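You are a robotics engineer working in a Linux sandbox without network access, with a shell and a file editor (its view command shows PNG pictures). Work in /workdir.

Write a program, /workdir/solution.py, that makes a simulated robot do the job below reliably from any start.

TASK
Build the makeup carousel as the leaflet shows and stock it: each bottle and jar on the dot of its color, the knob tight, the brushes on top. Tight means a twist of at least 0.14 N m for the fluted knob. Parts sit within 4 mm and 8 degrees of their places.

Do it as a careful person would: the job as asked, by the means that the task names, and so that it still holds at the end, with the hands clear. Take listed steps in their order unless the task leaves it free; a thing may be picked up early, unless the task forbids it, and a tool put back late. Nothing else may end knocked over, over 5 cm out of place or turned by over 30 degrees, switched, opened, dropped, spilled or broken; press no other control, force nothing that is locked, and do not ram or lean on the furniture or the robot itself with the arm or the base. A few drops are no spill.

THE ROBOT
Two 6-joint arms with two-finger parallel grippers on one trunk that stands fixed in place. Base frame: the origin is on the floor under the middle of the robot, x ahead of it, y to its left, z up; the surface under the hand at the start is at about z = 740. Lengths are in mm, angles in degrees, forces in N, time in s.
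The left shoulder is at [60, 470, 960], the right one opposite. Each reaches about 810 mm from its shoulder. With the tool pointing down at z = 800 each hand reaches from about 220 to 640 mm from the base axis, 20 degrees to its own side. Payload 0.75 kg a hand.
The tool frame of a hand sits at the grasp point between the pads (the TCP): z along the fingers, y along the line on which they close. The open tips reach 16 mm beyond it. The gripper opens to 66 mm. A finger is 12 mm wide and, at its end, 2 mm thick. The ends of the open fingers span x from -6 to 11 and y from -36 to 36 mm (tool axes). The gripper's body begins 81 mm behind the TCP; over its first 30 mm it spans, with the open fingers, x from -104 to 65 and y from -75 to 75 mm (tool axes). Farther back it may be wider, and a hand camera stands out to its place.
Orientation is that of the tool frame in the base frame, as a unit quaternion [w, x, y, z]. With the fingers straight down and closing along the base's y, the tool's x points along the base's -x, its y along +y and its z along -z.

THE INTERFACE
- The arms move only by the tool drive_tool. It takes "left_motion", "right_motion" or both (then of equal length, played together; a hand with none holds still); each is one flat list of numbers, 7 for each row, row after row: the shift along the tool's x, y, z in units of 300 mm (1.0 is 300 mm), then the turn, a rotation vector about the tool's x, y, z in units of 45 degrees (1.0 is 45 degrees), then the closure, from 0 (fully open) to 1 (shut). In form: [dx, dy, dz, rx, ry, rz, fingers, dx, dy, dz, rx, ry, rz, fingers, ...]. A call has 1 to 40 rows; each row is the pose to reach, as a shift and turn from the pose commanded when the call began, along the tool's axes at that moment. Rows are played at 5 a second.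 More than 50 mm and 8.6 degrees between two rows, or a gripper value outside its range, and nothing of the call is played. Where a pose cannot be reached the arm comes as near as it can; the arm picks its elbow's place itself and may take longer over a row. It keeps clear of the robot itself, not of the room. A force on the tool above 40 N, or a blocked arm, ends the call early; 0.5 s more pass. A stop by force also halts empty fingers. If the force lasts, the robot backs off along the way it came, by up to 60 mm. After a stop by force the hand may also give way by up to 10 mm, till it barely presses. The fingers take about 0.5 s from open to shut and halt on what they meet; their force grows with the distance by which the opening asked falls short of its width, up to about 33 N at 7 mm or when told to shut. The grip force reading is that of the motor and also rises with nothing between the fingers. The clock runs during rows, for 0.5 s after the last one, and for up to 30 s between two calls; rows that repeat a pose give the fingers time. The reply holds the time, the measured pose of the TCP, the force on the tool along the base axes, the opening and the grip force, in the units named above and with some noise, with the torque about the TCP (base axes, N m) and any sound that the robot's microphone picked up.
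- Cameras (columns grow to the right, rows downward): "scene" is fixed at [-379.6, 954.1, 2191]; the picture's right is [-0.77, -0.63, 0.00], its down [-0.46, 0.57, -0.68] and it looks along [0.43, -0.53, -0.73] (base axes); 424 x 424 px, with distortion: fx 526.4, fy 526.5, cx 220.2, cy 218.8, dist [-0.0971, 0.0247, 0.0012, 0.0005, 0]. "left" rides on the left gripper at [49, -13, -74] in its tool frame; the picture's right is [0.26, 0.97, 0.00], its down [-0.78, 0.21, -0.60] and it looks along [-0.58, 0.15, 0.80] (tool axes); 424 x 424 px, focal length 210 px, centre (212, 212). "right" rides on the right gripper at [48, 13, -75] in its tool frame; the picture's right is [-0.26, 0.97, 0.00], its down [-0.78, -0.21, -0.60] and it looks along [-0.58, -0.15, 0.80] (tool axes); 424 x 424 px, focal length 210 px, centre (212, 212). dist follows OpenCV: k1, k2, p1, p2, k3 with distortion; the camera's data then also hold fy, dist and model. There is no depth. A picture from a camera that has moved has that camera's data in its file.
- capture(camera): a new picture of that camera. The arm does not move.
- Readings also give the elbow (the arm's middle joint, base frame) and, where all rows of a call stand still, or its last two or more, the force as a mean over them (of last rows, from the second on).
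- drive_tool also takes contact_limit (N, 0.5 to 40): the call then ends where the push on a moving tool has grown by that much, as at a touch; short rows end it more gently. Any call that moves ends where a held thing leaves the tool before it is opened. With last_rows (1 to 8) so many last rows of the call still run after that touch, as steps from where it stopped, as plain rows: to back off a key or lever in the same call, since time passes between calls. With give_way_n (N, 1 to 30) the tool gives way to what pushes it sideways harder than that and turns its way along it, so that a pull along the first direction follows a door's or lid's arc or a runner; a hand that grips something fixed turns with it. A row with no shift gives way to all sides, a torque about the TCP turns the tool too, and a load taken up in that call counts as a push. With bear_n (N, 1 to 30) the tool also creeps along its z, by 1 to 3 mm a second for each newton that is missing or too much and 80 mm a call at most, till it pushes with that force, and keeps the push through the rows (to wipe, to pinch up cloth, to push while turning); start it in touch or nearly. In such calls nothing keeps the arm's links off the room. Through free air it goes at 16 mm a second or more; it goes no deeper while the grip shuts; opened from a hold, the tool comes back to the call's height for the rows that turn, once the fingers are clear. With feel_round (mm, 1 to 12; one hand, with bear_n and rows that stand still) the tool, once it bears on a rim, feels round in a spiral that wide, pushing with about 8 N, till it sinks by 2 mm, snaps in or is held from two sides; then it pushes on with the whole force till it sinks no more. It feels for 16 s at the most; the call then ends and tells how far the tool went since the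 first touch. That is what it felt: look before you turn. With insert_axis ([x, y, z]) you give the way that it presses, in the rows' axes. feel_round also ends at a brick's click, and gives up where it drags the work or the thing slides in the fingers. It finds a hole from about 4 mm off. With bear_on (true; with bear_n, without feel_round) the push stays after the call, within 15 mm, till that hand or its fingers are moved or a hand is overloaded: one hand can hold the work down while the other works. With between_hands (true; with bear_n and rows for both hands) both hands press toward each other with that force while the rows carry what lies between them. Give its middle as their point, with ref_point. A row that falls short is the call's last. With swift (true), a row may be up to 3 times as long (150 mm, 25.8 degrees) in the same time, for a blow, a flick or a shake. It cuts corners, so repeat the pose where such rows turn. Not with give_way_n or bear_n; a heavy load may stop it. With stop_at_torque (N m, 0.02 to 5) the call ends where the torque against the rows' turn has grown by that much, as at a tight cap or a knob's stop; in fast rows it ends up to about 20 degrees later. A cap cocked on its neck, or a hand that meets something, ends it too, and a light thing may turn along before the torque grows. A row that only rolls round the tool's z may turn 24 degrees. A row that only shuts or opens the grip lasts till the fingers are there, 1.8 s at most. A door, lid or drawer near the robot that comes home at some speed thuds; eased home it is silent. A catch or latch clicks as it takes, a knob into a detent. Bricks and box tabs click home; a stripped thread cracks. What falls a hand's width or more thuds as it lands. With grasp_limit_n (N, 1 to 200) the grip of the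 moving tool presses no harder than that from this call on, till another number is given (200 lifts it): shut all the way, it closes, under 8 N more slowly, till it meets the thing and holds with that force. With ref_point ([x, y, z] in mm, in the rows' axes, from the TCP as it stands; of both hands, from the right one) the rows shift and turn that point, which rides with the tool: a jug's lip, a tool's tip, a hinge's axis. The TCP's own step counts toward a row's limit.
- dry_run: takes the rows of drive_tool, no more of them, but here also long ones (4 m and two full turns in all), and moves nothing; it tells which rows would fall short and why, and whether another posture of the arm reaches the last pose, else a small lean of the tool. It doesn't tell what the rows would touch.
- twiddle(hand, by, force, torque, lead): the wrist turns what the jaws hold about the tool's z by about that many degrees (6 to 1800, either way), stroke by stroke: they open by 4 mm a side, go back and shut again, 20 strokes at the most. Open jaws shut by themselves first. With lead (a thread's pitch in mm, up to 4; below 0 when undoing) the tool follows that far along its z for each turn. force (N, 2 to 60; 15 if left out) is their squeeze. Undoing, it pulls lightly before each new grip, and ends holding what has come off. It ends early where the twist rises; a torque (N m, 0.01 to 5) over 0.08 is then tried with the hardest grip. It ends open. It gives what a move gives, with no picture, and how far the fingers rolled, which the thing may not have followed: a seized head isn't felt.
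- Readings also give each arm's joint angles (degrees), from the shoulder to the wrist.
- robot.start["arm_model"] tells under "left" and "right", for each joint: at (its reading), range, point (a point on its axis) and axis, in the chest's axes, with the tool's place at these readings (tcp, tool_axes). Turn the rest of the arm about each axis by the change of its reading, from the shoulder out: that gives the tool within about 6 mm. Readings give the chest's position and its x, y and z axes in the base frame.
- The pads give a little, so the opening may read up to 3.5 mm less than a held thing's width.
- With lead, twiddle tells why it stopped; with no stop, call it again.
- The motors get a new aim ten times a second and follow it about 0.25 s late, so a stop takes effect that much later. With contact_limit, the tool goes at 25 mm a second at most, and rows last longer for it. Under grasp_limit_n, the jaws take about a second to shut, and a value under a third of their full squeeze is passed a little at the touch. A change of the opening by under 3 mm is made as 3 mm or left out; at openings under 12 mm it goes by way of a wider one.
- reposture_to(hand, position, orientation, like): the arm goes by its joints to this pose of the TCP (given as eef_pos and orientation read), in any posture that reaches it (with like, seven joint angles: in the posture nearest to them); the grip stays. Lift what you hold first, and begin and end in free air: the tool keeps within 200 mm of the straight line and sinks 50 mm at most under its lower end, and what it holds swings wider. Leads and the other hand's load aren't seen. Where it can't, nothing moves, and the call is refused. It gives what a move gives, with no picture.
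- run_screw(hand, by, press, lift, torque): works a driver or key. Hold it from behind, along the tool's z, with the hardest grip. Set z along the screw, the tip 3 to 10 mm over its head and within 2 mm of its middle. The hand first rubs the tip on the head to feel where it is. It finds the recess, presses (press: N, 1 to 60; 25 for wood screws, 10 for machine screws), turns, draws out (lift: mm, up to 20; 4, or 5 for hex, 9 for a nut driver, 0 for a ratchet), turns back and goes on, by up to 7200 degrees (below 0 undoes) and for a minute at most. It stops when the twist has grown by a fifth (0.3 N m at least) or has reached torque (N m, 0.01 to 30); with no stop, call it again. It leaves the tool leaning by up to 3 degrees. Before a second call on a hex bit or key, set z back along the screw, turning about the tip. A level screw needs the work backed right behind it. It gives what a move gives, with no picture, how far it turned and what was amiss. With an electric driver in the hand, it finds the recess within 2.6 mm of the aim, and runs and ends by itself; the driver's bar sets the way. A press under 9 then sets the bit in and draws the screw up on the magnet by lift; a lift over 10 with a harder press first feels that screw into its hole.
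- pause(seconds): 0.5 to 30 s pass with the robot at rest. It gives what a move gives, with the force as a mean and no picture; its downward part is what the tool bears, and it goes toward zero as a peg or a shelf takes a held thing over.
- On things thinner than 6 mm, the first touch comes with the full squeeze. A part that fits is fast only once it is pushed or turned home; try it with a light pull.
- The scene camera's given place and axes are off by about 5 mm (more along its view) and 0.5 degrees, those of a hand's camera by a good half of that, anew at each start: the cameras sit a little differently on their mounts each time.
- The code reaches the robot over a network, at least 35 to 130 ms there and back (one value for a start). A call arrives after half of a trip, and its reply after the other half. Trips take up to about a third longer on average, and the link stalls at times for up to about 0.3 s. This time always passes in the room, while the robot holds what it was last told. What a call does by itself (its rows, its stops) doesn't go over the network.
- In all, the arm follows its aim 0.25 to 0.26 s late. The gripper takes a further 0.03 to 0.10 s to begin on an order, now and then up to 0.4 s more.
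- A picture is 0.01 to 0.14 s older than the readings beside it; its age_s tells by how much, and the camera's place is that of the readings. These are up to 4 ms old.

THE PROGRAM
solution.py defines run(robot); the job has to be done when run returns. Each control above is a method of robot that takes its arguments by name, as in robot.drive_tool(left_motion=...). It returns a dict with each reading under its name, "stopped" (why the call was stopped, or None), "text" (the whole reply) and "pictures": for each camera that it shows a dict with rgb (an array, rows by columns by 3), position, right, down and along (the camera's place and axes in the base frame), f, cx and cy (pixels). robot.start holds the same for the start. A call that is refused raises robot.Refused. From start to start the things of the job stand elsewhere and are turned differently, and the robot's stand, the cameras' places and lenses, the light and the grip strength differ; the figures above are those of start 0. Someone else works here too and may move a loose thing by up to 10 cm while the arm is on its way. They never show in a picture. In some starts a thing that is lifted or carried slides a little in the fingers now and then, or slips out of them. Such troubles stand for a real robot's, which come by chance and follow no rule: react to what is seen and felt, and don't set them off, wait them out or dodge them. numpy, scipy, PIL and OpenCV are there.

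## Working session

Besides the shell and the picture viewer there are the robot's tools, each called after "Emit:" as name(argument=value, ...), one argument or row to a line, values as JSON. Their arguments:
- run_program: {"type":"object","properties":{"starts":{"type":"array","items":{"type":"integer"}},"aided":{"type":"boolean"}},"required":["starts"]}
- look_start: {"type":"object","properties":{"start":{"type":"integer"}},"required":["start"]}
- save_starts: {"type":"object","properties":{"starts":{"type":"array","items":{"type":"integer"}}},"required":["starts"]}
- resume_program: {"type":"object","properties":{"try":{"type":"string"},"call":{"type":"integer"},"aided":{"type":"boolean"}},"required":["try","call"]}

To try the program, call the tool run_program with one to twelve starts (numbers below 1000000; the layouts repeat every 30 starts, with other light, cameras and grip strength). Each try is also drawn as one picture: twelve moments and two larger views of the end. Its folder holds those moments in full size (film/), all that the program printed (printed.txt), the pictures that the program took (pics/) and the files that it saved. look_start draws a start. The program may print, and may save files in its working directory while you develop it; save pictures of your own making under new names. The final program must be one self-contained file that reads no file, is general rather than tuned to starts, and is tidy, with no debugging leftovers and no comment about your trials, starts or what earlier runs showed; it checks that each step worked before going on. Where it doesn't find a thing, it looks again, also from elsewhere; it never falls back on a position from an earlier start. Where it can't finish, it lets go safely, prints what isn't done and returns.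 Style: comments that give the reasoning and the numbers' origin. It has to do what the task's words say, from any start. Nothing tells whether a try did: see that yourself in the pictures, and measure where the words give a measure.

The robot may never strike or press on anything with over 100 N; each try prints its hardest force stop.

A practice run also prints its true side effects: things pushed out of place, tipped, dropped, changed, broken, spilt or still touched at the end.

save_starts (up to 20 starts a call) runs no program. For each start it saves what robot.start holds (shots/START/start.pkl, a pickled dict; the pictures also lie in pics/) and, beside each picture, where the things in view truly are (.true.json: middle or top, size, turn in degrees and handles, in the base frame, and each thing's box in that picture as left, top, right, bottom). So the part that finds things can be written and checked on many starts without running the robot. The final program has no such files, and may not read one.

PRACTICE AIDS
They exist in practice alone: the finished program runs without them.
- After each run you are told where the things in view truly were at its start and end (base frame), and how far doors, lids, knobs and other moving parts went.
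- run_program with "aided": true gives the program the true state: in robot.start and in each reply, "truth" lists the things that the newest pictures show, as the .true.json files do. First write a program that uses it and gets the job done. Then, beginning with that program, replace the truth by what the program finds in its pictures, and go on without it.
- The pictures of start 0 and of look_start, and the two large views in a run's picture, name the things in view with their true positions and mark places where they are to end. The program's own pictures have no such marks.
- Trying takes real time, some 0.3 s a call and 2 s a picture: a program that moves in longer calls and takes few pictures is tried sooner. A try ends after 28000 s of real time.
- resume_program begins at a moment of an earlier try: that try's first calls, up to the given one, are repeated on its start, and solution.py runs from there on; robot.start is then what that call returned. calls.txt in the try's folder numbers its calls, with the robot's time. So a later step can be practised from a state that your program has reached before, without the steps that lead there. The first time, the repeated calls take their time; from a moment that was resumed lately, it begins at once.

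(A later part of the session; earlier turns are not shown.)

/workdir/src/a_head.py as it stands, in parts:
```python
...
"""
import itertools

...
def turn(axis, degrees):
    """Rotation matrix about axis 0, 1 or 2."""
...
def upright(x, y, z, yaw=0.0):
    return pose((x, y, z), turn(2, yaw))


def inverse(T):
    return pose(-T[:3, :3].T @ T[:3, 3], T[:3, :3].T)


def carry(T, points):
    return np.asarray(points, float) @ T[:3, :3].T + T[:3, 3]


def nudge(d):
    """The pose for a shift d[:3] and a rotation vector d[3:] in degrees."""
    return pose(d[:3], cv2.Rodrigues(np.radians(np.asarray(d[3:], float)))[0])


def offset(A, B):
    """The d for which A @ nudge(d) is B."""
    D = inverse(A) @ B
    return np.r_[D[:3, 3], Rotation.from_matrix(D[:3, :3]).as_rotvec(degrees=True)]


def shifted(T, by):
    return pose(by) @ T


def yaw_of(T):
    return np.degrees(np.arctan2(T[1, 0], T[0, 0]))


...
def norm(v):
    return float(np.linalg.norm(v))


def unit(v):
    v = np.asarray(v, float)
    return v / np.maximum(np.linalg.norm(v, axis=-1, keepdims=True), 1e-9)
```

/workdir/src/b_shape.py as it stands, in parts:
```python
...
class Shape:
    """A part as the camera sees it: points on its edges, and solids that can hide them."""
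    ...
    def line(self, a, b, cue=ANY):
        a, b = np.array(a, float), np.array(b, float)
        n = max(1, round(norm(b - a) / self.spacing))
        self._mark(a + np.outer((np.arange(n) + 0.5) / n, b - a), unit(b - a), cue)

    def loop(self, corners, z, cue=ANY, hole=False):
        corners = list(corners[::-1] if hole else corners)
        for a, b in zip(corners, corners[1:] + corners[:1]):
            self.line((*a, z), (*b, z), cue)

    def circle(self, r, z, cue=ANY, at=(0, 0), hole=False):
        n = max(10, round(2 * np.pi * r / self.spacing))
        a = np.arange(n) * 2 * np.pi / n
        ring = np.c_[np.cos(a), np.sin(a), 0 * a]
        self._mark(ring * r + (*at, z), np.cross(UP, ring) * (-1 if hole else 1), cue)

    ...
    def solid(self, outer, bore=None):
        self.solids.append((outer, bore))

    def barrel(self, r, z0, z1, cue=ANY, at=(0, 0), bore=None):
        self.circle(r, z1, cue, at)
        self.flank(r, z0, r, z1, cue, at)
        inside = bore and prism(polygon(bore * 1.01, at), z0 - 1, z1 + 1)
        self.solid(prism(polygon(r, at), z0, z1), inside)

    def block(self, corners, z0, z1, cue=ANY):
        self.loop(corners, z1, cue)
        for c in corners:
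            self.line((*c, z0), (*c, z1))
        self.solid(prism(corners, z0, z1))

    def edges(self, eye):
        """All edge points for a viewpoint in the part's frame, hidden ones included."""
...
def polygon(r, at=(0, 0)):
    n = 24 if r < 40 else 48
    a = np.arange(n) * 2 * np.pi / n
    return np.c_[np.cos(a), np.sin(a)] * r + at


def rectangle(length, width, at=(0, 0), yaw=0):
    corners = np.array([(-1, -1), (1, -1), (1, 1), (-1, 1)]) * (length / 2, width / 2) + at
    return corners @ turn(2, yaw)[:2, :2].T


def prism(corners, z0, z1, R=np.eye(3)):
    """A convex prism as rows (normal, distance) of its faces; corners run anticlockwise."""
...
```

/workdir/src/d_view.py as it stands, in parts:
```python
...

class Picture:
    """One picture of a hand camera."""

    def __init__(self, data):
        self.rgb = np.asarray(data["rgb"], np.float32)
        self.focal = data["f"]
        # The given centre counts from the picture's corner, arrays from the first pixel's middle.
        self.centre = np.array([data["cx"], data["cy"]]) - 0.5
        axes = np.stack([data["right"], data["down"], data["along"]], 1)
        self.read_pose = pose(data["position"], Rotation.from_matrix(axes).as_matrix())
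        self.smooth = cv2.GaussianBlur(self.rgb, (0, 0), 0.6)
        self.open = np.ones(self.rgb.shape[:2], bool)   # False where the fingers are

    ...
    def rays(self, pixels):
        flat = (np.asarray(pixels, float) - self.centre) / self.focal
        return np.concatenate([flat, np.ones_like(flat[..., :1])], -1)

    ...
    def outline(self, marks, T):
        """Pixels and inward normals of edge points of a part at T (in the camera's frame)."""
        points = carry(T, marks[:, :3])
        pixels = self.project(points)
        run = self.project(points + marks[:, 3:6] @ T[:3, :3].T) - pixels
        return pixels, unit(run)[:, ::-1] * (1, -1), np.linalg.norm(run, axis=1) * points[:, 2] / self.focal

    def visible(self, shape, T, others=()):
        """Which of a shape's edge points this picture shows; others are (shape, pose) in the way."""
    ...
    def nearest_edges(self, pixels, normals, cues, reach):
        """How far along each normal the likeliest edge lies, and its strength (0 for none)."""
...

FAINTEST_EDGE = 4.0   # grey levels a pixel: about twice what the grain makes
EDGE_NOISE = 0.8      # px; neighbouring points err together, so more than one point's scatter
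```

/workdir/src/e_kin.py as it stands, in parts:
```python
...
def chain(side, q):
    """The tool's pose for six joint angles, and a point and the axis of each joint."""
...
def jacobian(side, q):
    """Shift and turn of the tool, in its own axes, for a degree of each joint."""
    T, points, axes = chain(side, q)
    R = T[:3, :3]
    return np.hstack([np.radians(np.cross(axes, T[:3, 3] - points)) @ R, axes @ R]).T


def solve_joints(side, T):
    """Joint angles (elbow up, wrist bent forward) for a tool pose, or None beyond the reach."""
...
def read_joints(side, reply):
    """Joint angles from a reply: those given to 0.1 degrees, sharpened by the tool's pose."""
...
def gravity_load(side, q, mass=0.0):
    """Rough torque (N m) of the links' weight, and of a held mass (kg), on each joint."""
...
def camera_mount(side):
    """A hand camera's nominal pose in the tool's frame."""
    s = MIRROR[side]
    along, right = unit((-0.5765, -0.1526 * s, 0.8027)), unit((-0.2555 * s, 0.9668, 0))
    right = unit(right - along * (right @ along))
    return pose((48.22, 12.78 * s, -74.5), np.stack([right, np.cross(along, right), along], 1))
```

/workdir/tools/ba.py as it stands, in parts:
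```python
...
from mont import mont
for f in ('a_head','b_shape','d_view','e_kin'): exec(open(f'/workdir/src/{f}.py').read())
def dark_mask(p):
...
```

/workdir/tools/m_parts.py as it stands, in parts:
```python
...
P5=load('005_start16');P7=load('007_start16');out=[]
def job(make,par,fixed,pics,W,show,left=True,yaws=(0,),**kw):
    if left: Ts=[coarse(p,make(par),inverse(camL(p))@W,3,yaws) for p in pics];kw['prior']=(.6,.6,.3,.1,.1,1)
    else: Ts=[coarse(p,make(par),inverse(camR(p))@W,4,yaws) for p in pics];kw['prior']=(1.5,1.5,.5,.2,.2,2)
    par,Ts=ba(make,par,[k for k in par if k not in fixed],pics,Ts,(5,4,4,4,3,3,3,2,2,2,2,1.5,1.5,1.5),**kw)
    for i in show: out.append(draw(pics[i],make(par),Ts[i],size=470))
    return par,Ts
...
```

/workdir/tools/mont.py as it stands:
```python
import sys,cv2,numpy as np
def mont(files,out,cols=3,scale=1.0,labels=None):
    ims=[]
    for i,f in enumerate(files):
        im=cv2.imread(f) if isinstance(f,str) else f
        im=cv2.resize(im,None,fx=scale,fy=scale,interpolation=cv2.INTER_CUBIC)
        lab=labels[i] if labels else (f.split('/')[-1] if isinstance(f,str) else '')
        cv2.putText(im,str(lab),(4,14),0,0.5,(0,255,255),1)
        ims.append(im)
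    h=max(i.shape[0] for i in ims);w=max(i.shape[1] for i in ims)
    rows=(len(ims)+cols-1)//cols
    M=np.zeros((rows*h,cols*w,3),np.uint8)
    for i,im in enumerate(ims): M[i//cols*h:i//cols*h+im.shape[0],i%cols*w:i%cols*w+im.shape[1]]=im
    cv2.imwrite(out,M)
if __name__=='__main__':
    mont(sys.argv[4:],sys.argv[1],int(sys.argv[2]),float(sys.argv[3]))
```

View /workdir/v/b.png

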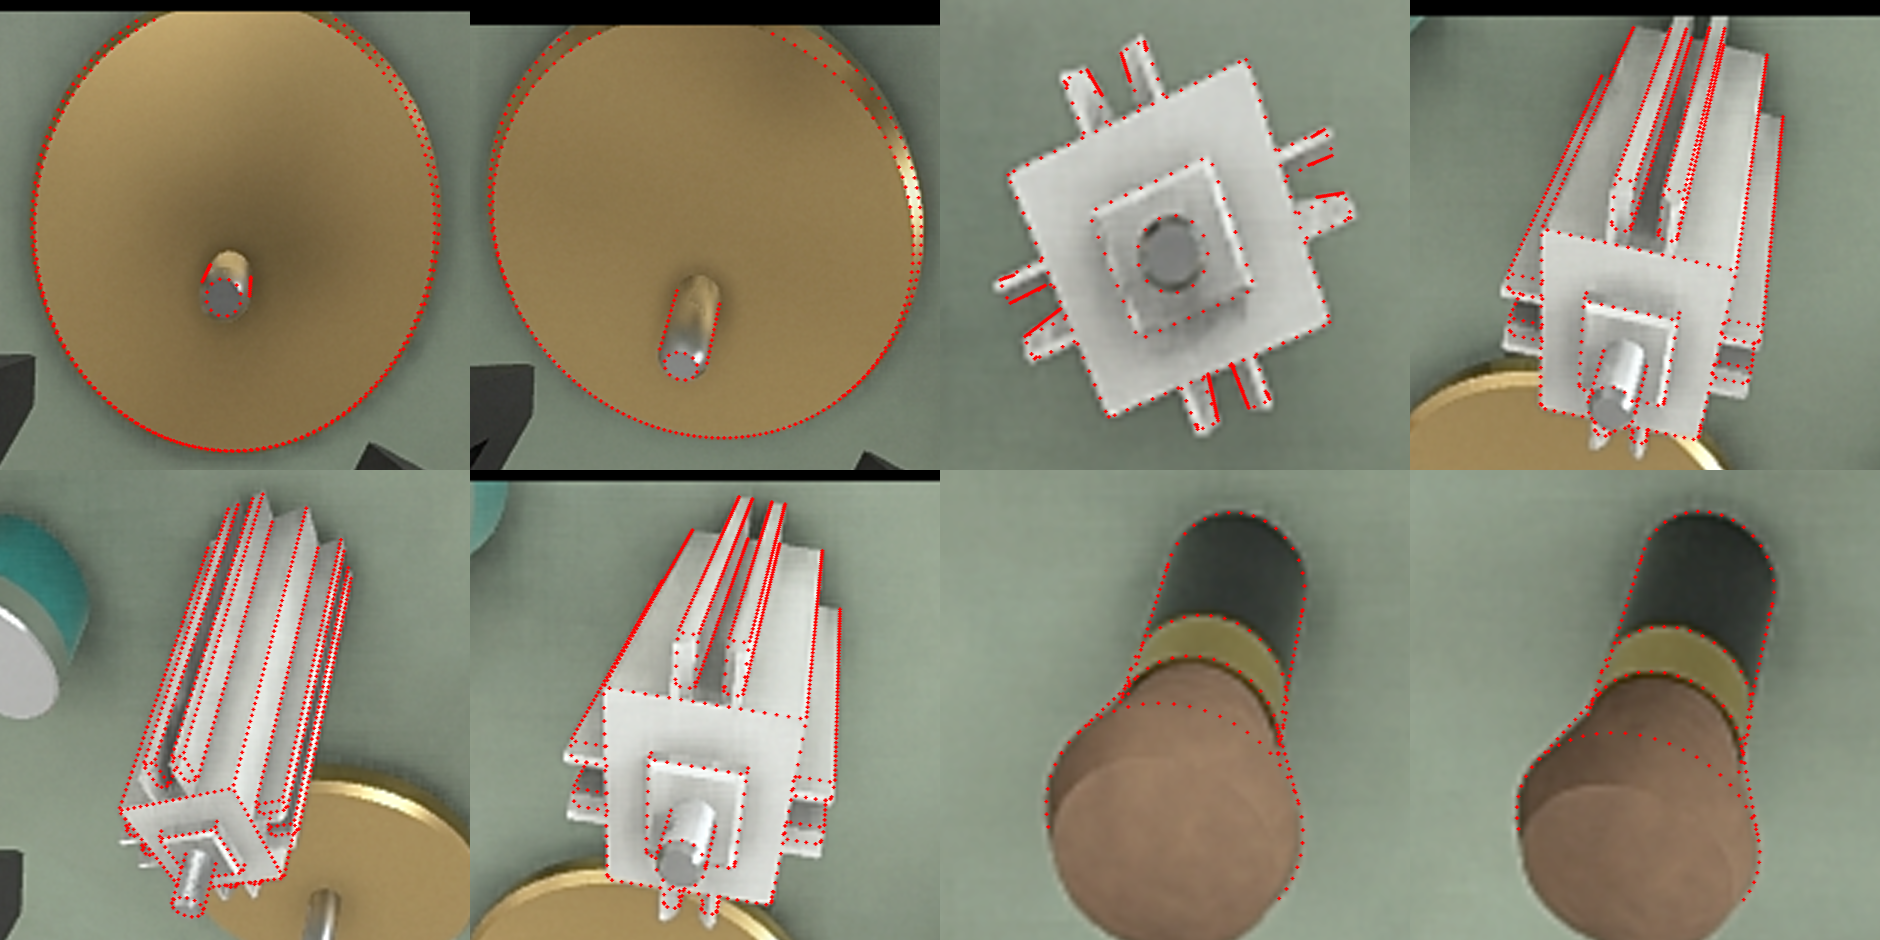

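```bash
cd /workdir
python3 - <<'E'
import re
s=open('src/a_head.py').read()
s=s.replace('''def shifted(T, by):''','''def transfer(T):
    """The matrix that turns a nudge of the frame T into the same nudge of the frame T is given in."""
    R, (x, y, z) = T[:3, :3], np.radians(T[:3, 3])
    return np.block([[R, np.array([[0, -z, y], [z, 0, -x], [-y, x, 0]]) @ R], [np.zeros((3, 3)), R]])


def firmness(spreads, about=np.eye(4)):
    """Inverse covariance of a part's pose, from six spreads that hold in the frame `about` of it."""
    A = transfer(inverse(about)) / np.array(spreads, float)[:, None]
    return A.T @ A


def shifted(T, by):''')
open('src/a_head.py','w').write(s)
s=open('src/d_view.py').read()
s=s.replace('''

FAINTEST_EDGE = 4.0   # grey levels a pixel: about twice what the grain makes
EDGE_NOISE = 0.8      # px; neighbouring points err together, so more than one point's scatter
''','''
    def fit(self, shape, T, prior, others=(), reaches=(4, 3, 2.5, 2, 1.5, 1.5), start=None):
        """Slides a shape onto the picture's edges; prior is the firmness of the expected pose T."""
        expected, T = T, T if start is None else start
        for reach in reaches:
            marks, seen = self.visible(shape, T, others)
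            marks = marks[seen]
            if len(marks) < 12:
                return Fit(T, np.zeros((6, 6)), 0.0, 0.0)
            pixels, normals, _ = self.outline(marks, T)
            gaps, strength = self.nearest_edges(pixels, normals, marks[:, 6:], reach)
            points = carry(T, marks[:, :3])
            pull = np.c_[normals, -(normals * points[:, :2]).sum(1) / points[:, 2]] * self.focal / points[:, 2:]
            pull = pull @ T[:3, :3]
            J = np.c_[pull, np.radians(np.cross(marks[:, :3], pull))]
            step, back = np.zeros(6), offset(T, expected)
            for _ in range(3):
                miss = gaps - J @ step
                weight = np.minimum(strength / 15, 1) / (1 + (miss * 4 / reach) ** 2) / EDGE_NOISE ** 2
                info = J.T @ (J * weight[:, None])
                step = np.linalg.solve(info + prior, J.T @ (weight * gaps) + prior @ back)
            T = T @ nudge(step)
        return Fit(T, info, float(np.mean((strength > 0) & (np.abs(miss) < 0.9))), len(marks) / len(seen))

    def search(self, shape, guesses, span, others=()):
        """The guess, slid by up to span pixels, whose outline lies on the most edges."""
        best = (-1.0, guesses[0])
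        size = 2 * span + 1
        for T in guesses:
            marks, seen = self.visible(shape, T, others)
            marks = marks[seen][::max(1, seen.sum() // 120)]
            if len(marks) < 12:
                continue
            pixels, normals, _ = self.outline(marks, T)
            grid = np.rint(pixels).astype(int)[:, :, None] + np.arange(-span, span + 1)
            grid = np.clip(grid, 0, len(self.rgb) - 1)
            slope = np.einsum("nvuck,nk->nvuc", self.slopes[grid[:, 1, :, None], grid[:, 0, None, :]], normals)
            agrees = np.einsum("nvuc,nc->nvu", slope, marks[:, 6:]) >= 0
            score = (np.minimum(np.linalg.norm(slope, axis=-1), 12) * agrees).mean(0)
            if score.max() > best[0]:
                v, u = np.unravel_index(score.argmax(), (size, size))
                best = (score.max(), self.slid(T, pixels.mean(0), (u - span, v - span)))
        return best[1]

    def slid(self, T, pixel, by):
        """The pose T, swung about the camera so that its picture moves by so many pixels."""
        swing = np.cross(unit(self.rays(pixel)), unit(self.rays(np.add(pixel, by))))
        return nudge(np.r_[0, 0, 0, np.degrees(swing)]) @ T

''')
s=s.replace('''class Picture:''','''FAINTEST_EDGE = 4.0   # grey levels a pixel: about twice what the grain makes
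EDGE_NOISE = 0.8      # px; neighbouring points err together, so more than one point's scatter

# A fitted pose, its inverse covariance, the share of the visible outline that lies on edges,
# and the share of the outline that is visible.
Fit = collections.namedtuple("Fit", "T info match visible")


class Picture:''')
s=s.replace('''        self.open = np.ones''','''        soft = cv2.GaussianBlur(self.rgb, (0, 0), 1.0)
        self.slopes = np.stack([cv2.Sobel(soft, -1, 1, 0), cv2.Sobel(soft, -1, 0, 1)], -1) / 8
        self.open = np.ones''')
open('src/d_view.py','w').write(s)
s=open('src/a_head.py').read().replace('import itertools','import collections\nimport functools\nimport itertools');open('src/a_head.py','w').write(s)
E
cat > src/f_cal.py <<'E'

# --------------------------------------------------------------------------- calibration

class Calibration:
    """How an arm truly lies, given its readings.

    The values are six joint offsets, six flex rates (degrees per N m of weight) and the camera's
    displacement on its mount. Their spreads follow from the stated errors: some degrees at the
    fingertips, and a good half of 5 mm and 0.5 degrees for the mount.
    """
    SPREAD = np.array([1.5, 0.7, 1.0, 3.0, 1.5, 1.5, 1e-3, 0.04, 0.2, 0.3, 0.3, 1e-3, 4, 4, 4, 0.3, 0.3, 0.3])

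    def __init__(self, side):
        self.side = side
        self.values = np.zeros(18)

    def true_joints(self, q, mass=0.0):
        return q + self.values[:6] + self.values[6:12] * gravity_load(self.side, q, mass)

    def tool(self, q, mass=0.0):
        return chain(self.side, self.true_joints(q, mass))[0]

    def mount(self):
        return nudge(self.values[12:]) @ camera_mount(self.side)

    def reading_for(self, T, mass=0.0):
        """The joint readings at which the tool truly lies at T, or None."""
        q = solve_joints(self.side, T)
        if q is None:
            return None
        rough = q - self.values[:6]
        return rough - self.values[6:12] * gravity_load(self.side, rough, mass)

    def sensitivity(self, q):
        """The camera's nudge, in the tool's frame, for a unit of each value."""
        J = jacobian(self.side, self.true_joints(q))
        return np.hstack([J, J * gravity_load(self.side, q), np.eye(6)])


# What a camera saw: the arm's calibration and joint readings, a key for the part (None for the
# arm's own fingers), and the part's fit in the camera's frame.
Sighting = collections.namedtuple("Sighting", "calibration q key fit")
ON_TABLE = (300, 300, 0.4, 0.2, 0.2, 60)   # spreads of a part that stands on the table


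def adjust(sightings, places):
    """Solves for the arms' calibrations and the places of the parts (a dict of poses) together."""
    owners = list(dict.fromkeys(s.calibration for s in sightings))
    column = {c: 18 * i for i, c in enumerate(owners)}
    column.update({key: 18 * len(owners) + 6 * i for i, key in enumerate(places)})
    size = 18 * len(owners) + 6 * len(places)
    level = {key: upright(*T[:2, 3], T[2, 3], yaw_of(T)) for key, T in places.items()}
    for tolerance in (1e3, 100, 30, 10, 10):
        H, g, misses = np.zeros((size, size)), np.zeros(size), []
        for c in owners:
            i = slice(column[c], column[c] + 18)
            H[i, i], g[i] = np.diag(c.SPREAD ** -2.0), -c.values / c.SPREAD ** 2
        for key, T in places.items():
            i = slice(column[key], column[key] + 6)
            H[i, i] = firmness(ON_TABLE)
            g[i] = H[i, i] @ offset(T, level[key])
        for c, q, key, fit in sightings:
            J = np.zeros((6, size))
            in_tool = np.eye(4) if key is None else inverse(c.tool(q)) @ places[key]
            if key is None:
                J[:, column[c] + 12:column[c] + 18] = -np.eye(6)
            else:
                J[:, column[c]:column[c] + 18] = -transfer(inverse(in_tool)) @ c.sensitivity(q)
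                J[:, column[key]:column[key] + 6] = np.eye(6)
            # Even a perfect fit leaves the readings' noise: about 0.3 mm and 0.08 degrees.
            noise = np.linalg.inv(firmness((0.3, 0.3, 0.3, 0.08, 0.08, 0.08), inverse(fit.T)))
            info = np.linalg.solve(np.eye(6) + fit.info @ noise, fit.info)
            miss = offset(inverse(c.mount()) @ in_tool, fit.T)
            misses.append(miss @ info @ miss)
            info = info / (1 + misses[-1] / tolerance)
            H += J.T @ info @ J
            g += J.T @ info @ miss
        step = np.linalg.solve(H, g)
        for c in owners:
            c.values += step[column[c]:column[c] + 18]
        for key in places:
            places[key] = places[key] @ nudge(step[column[key]:column[key] + 6])
    return np.array(misses)

E
cd tools; sed -i "s/'d_view','e_kin')/'d_view','e_kin','f_cal')/" ba.py
cat > m_parts2.py <<'E'
from m_parts import *
import m_parts
def ring(p):
    s=Shape(1.93);s.barrel(p['r'],0,12,bore=p['b']);s.circle(p['b'],12,hole=True);s.circle(28,0);return s
def jar(p):
    s=Shape(1.93);s.barrel(p['r'],p['z0'],p['h']);s.circle(p['r'],p['z0']);s.barrel(p['rl'],p['h'],p['top']);return s
def nail(p):
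    s=Shape(1.93);s.barrel(p['r'],p['z0'],p['h']);s.circle(p['r'],p['z0']);s.barrel(p['rc'],p['hc'],74);s.circle(p['rc'],p['hc']);s.solid(prism(polygon(11),0,p['h']+3));return s
def boxb(p):
    s=Shape(1.93);s.block(rectangle(p['l'],p['w']),p['z0'],p['h']);s.loop(rectangle(p['l'],p['w']),p['z0']);s.barrel(p['rc'],p['h'],p['top']);return s
def deck(p):
    s=Shape();s.barrel(70,0,p['h']);s.circle(70,0);s.loop(rectangle(p['q'],p['q']),p['h'],hole=True)
    for a in range(0,360,90):
        at=(turn(2,a+p['a'])@[p['d'],0,0])[:2];s.barrel(p['ro'],p['h'],20,at=at,bore=p['ri']);s.circle(p['ri'],20,at=at,hole=True)
    return s
def rack(p):
    s=Shape();s.block(rectangle(p['L'],p['W']),0,p['H']);s.loop(rectangle(p['L'],p['W']),0)
    for i in range(4):
        w=(1,-1)[i%2];y=42-28*i;c=np.array([(-44,4),(44,4),(44,4+p['ho']),(-44+p['lt'],104),(-44,104)])
        c[:,0]*=w*p['way']
        for dy in(-2,2):
            for a,b in zip(c[1:],np.roll(c,-1,0)[1:]): s.line((a[0],y+dy,a[1]),(b[0],y+dy,b[1]))
        if w*p['way']<0:c=c[::-1]
        s.solid(prism(c,-y-2,-y+2,turn(0,90)))
    return s
D=dict(ring=(ring,dict(r=28,b=8.8),upright(385,-61,740),()),jar=(jar,dict(r=20,z0=1,h=29,rl=20.5,top=39.5),upright(463,-68,740),()),
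 nail=(nail,dict(r=15,z0=1,h=38,rc=8,hc=45),upright(381,-171,740),()),nail2=(nail,None,upright(386,-238,740),()),
 found=(boxb,dict(l=28,w=28,z0=1,h=61,rc=9.5,top=83),upright(446,-155,740,104),('top',)),perf=(boxb,dict(l=46,w=24,z0=1,h=56,rc=9,top=79),upright(385,-366,740,-44),('top',)),
 deck=(deck,dict(h=6,q=17,a=45,d=46,ro=15.5,ri=12.5),upright(629,-20,740,-130),()),div=(rack,dict(L=104,W=116,H=16,ho=65,lt=50,way=1),upright(511,-286.5,740,-34),('way',)))
D['nail2']=(nail,D['nail'][1],D['nail2'][2],())
cal=Calibration('right');R=[p for p in P7 if p.side=='right' and 'read' in p.r and p.tag!='fing']
for p in R:p.q=read_joints('right',p.r['read'])
def camR(p): return cal.tool(p.q)@cal.mount()
m_parts.camR=camR
places={k:v[2] for k,v in D.items()}
for rnd in range(3):
    S=[]
    for p in R:
        for k,(mk,par,W,_) in D.items():
            if rnd==0 and k!=p.tag: continue
            T=inverse(camR(p))@places[k];sh=mk(par)
            if p.visible(sh,T)[1].mean()<.25: continue
            T0=p.search(sh,[T@upright(0,0,0,y) for y in(-4,0,4)],22 if rnd==0 else 3)
            f=p.fit(sh,T0,firmness((10,10,10,4,4,4)))
            if f.match>.6:S.append(Sighting(cal,p.q,k,f))
    m=adjust(S,places);print(len(S),np.median(m).round(1),cal.values.round(2))
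    print({k:(inverse(D[k][2])@places[k])[:3,3].round(1).tolist() for k in D})
    for k,(mk,par,W,fx) in D.items():
        if k=='nail2' or rnd==0: continue
        ps=[p for p in R if p.tag==k or (k in('nail','found') and p.tag in('nail','found'))];print(k,end=' ')
        new,_=job(mk,par,fx,ps,places[k],(0,1,2)[:3 if k=='div' else 2] [k!='div':] if rnd==2 else (),left=False);par.update(new)
mont(out,'/workdir/v/b.png',4,.9)
print({t['name']:t['size'] for p in P5+P7 for t in p.r['truth']})
E
python3 m_parts2.py
```

```text
15 6.6 [-0.13 -0.21 -0.21  3.59  1.14 -1.7   0.    0.01  0.07 -0.22  0.18  0.   -0.53  0.55  4.06  0.23  0.17 -0.07]
{'ring': [-11.0, 9.7, -0.2], 'jar': [-11.5, 10.6, 0.1], 'nail': [-9.0, 9.1, 0.2], 'nail2': [0.0, 0.0, 0.0], 'found': [12.6, 5.5, -0.5], 'perf': [-9.6, 3.5, -0.4], 'deck': [-1.2, -17.7, 0.2], 'div': [-11.8, 5.4, 0.5]}
63 6.2 [-0.14 -0.63  0.59  3.56  1.27 -1.89  0.    0.04 -0.11 -0.43  0.01  0.   -0.31  0.03  4.59  0.04  0.08 -0.08]
{'ring': [-11.5, 8.8, -0.6], 'jar': [-11.5, 10.0, 0.1], 'nail': [-10.0, 7.8, 0.3], 'nail2': [0.0, 0.0, 0.0], 'found': [11.4, 6.2, -1.4], 'perf': [-10.2, 1.5, -0.8], 'deck': [-0.9, -17.6, 0.6], 'div': [-12.3, 4.1, 1.2]}
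ring inl [0.91 0.87]
r=28.15(0.05), b=8.54(0.07)
jar inl [0.85 0.94]
r=20.14(0.18), z0=1.90(1.37), h=28.02(1.15), rl=20.43(0.17), top=39.67(1.06)
nail inl [0.8  0.94 0.89 0.93]
r=15.06(0.05), z0=1.84(0.48), h=36.99(0.24), rc=8.09(0.03), hc=41.69(0.32)
found inl [0.92 0.93 0.97 0.92]
l=27.34(0.09), w=27.39(0.14), z0=0.02(0.37), h=59.35(0.15), rc=9.48(0.04)
perf inl [0.92 0.95]
l=45.98(0.18), w=23.87(0.13), z0=-0.66(0.56), h=54.98(0.20), rc=9.52(0.05)
deck inl [0.77 0.71 0.68]
h=6.52(0.04), q=16.76(0.11), a=44.34(0.55), d=47.22(0.03), ro=14.24(0.03), ri=12.89(0.05)
div inl [0.94 0.94 0.93 0.93 0.96]
L=104.25(0.08), W=116.42(0.10), H=19.75(0.11), ho=50.04(0.15), lt=51.83(0.08)
63 5.5 [-0.2  -0.51  0.63  3.57  1.32 -1.93  0.    0.03 -0.17 -0.37  0.08  0.   -0.01 -0.17  4.89  0.02  0.03 -0.08]
{'ring': [-10.6, 9.0, -1.1], 'jar': [-10.7, 9.8, -0.0], 'nail': [-9.1, 7.6, 0.4], 'nail2': [0.0, 0.0, 0.0], 'found': [11.0, 6.3, -0.9], 'perf': [-9.4, 1.8, -1.1], 'deck': [-1.5, -16.7, 0.5], 'div': [-11.4, 4.3, 1.3]}
ring inl [0.89 0.87]
r=28.26(0.06), b=8.57(0.07)
jar inl [0.8  0.92]
r=19.98(0.17), z0=2.96(1.36), h=28.88(1.15), rl=20.14(0.17), top=40.31(1.05)
nail inl [0.8  0.94 0.88 0.93]
r=15.03(0.05), z0=1.95(0.48), h=37.04(0.24), rc=8.08(0.03), hc=41.69(0.32)
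found inl [0.92 0.9  0.96 0.94]
l=27.15(0.08), w=27.23(0.15), z0=0.12(0.37), h=59.39(0.15), rc=9.42(0.04)
perf inl [0.9  0.96]
l=45.94(0.18), w=23.88(0.13), z0=-1.28(0.57), h=54.84(0.19), rc=9.50(0.05)
deck inl [0.74 0.71 0.74]
h=6.77(0.04), q=16.77(0.10), a=44.26(0.55), d=47.14(0.03), ro=14.14(0.03), ri=13.14(0.04)
div inl [0.94 0.94 0.93 0.94 0.96]
L=104.26(0.08), W=116.43(0.10), H=19.75(0.11), ho=49.90(0.15), lt=51.87(0.08)
{'carousel foot': [150.0, 150.0, 52.0], 'glide ring': [56.0, 56.0, 12.0], 'big turntable': [226.0, 226.0, 38.0], 'nail lacquer': [30.0, 30.0, 74.0], 'balm jar': [41.0, 41.0, 40.0], 'foundation bottle': [28.0, 28.0, 83.0], 'perfume bottle': [46.0, 24.0, 79.0], 'grooved column': [46.0, 46.0, 122.0], 'divider': [88.0, 4.0, 100.0], 'top deck': [140.0, 140.0, 20.0]}
```

View /workdir/v/b.png

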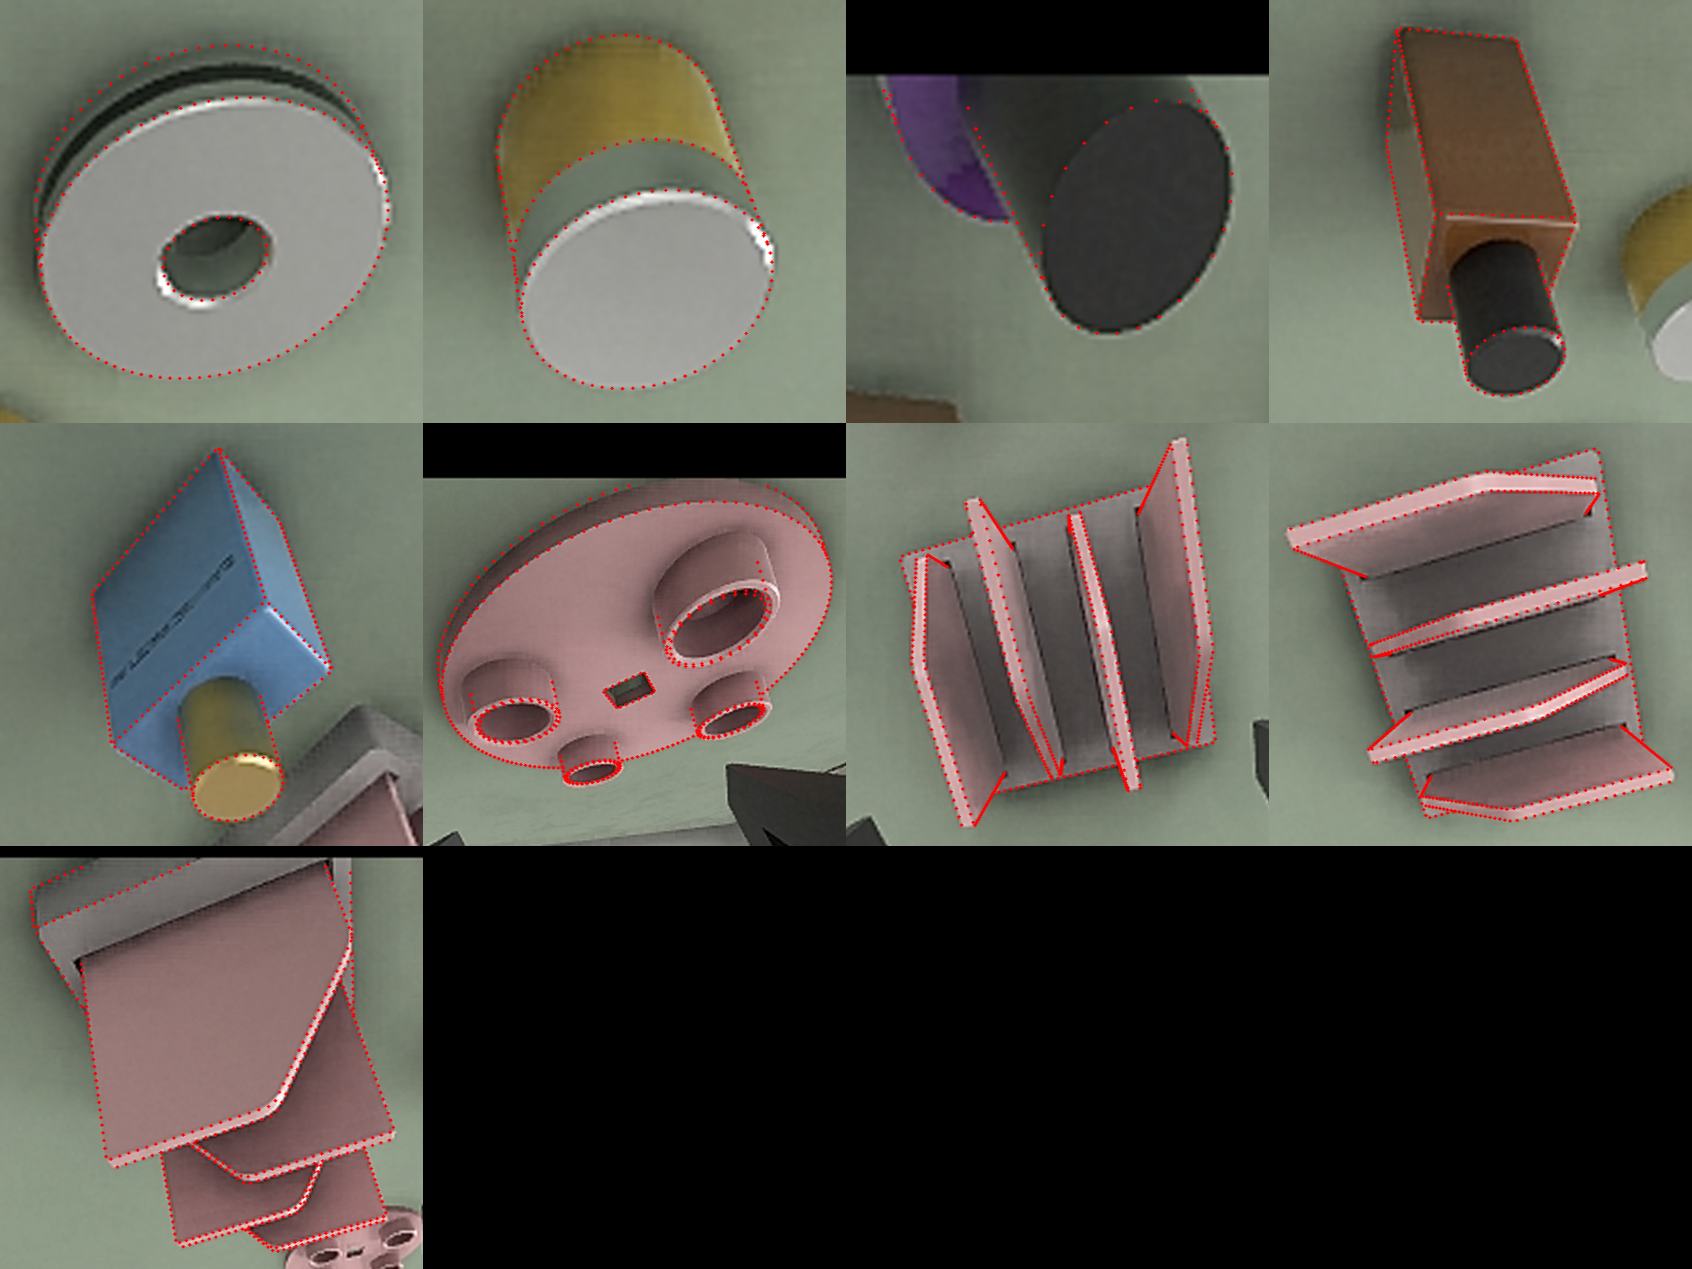

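```bash
cd /workdir; ls; ls src tools runs
```

```text
pics
runs
shots
solution.py
src
start0
tools
v
runs:
002_start1
004_start0
005_start16
006_start16
007_start16
008_start16
008_start18
009_start16
009_start5

src:
a_head.py
b_shape.py
d_view.py
e_kin.py
f_cal.py

tools:
ba.py
base0.py
cal16left.pkl
cal_008_start16.pkl
cal_008_start18.pkl
m_cal.py
m_cp.py
m_err.py
m_err2.py
m_parts.py
m_parts2.py
m_tt.py
mont.py
tt.pkl
```

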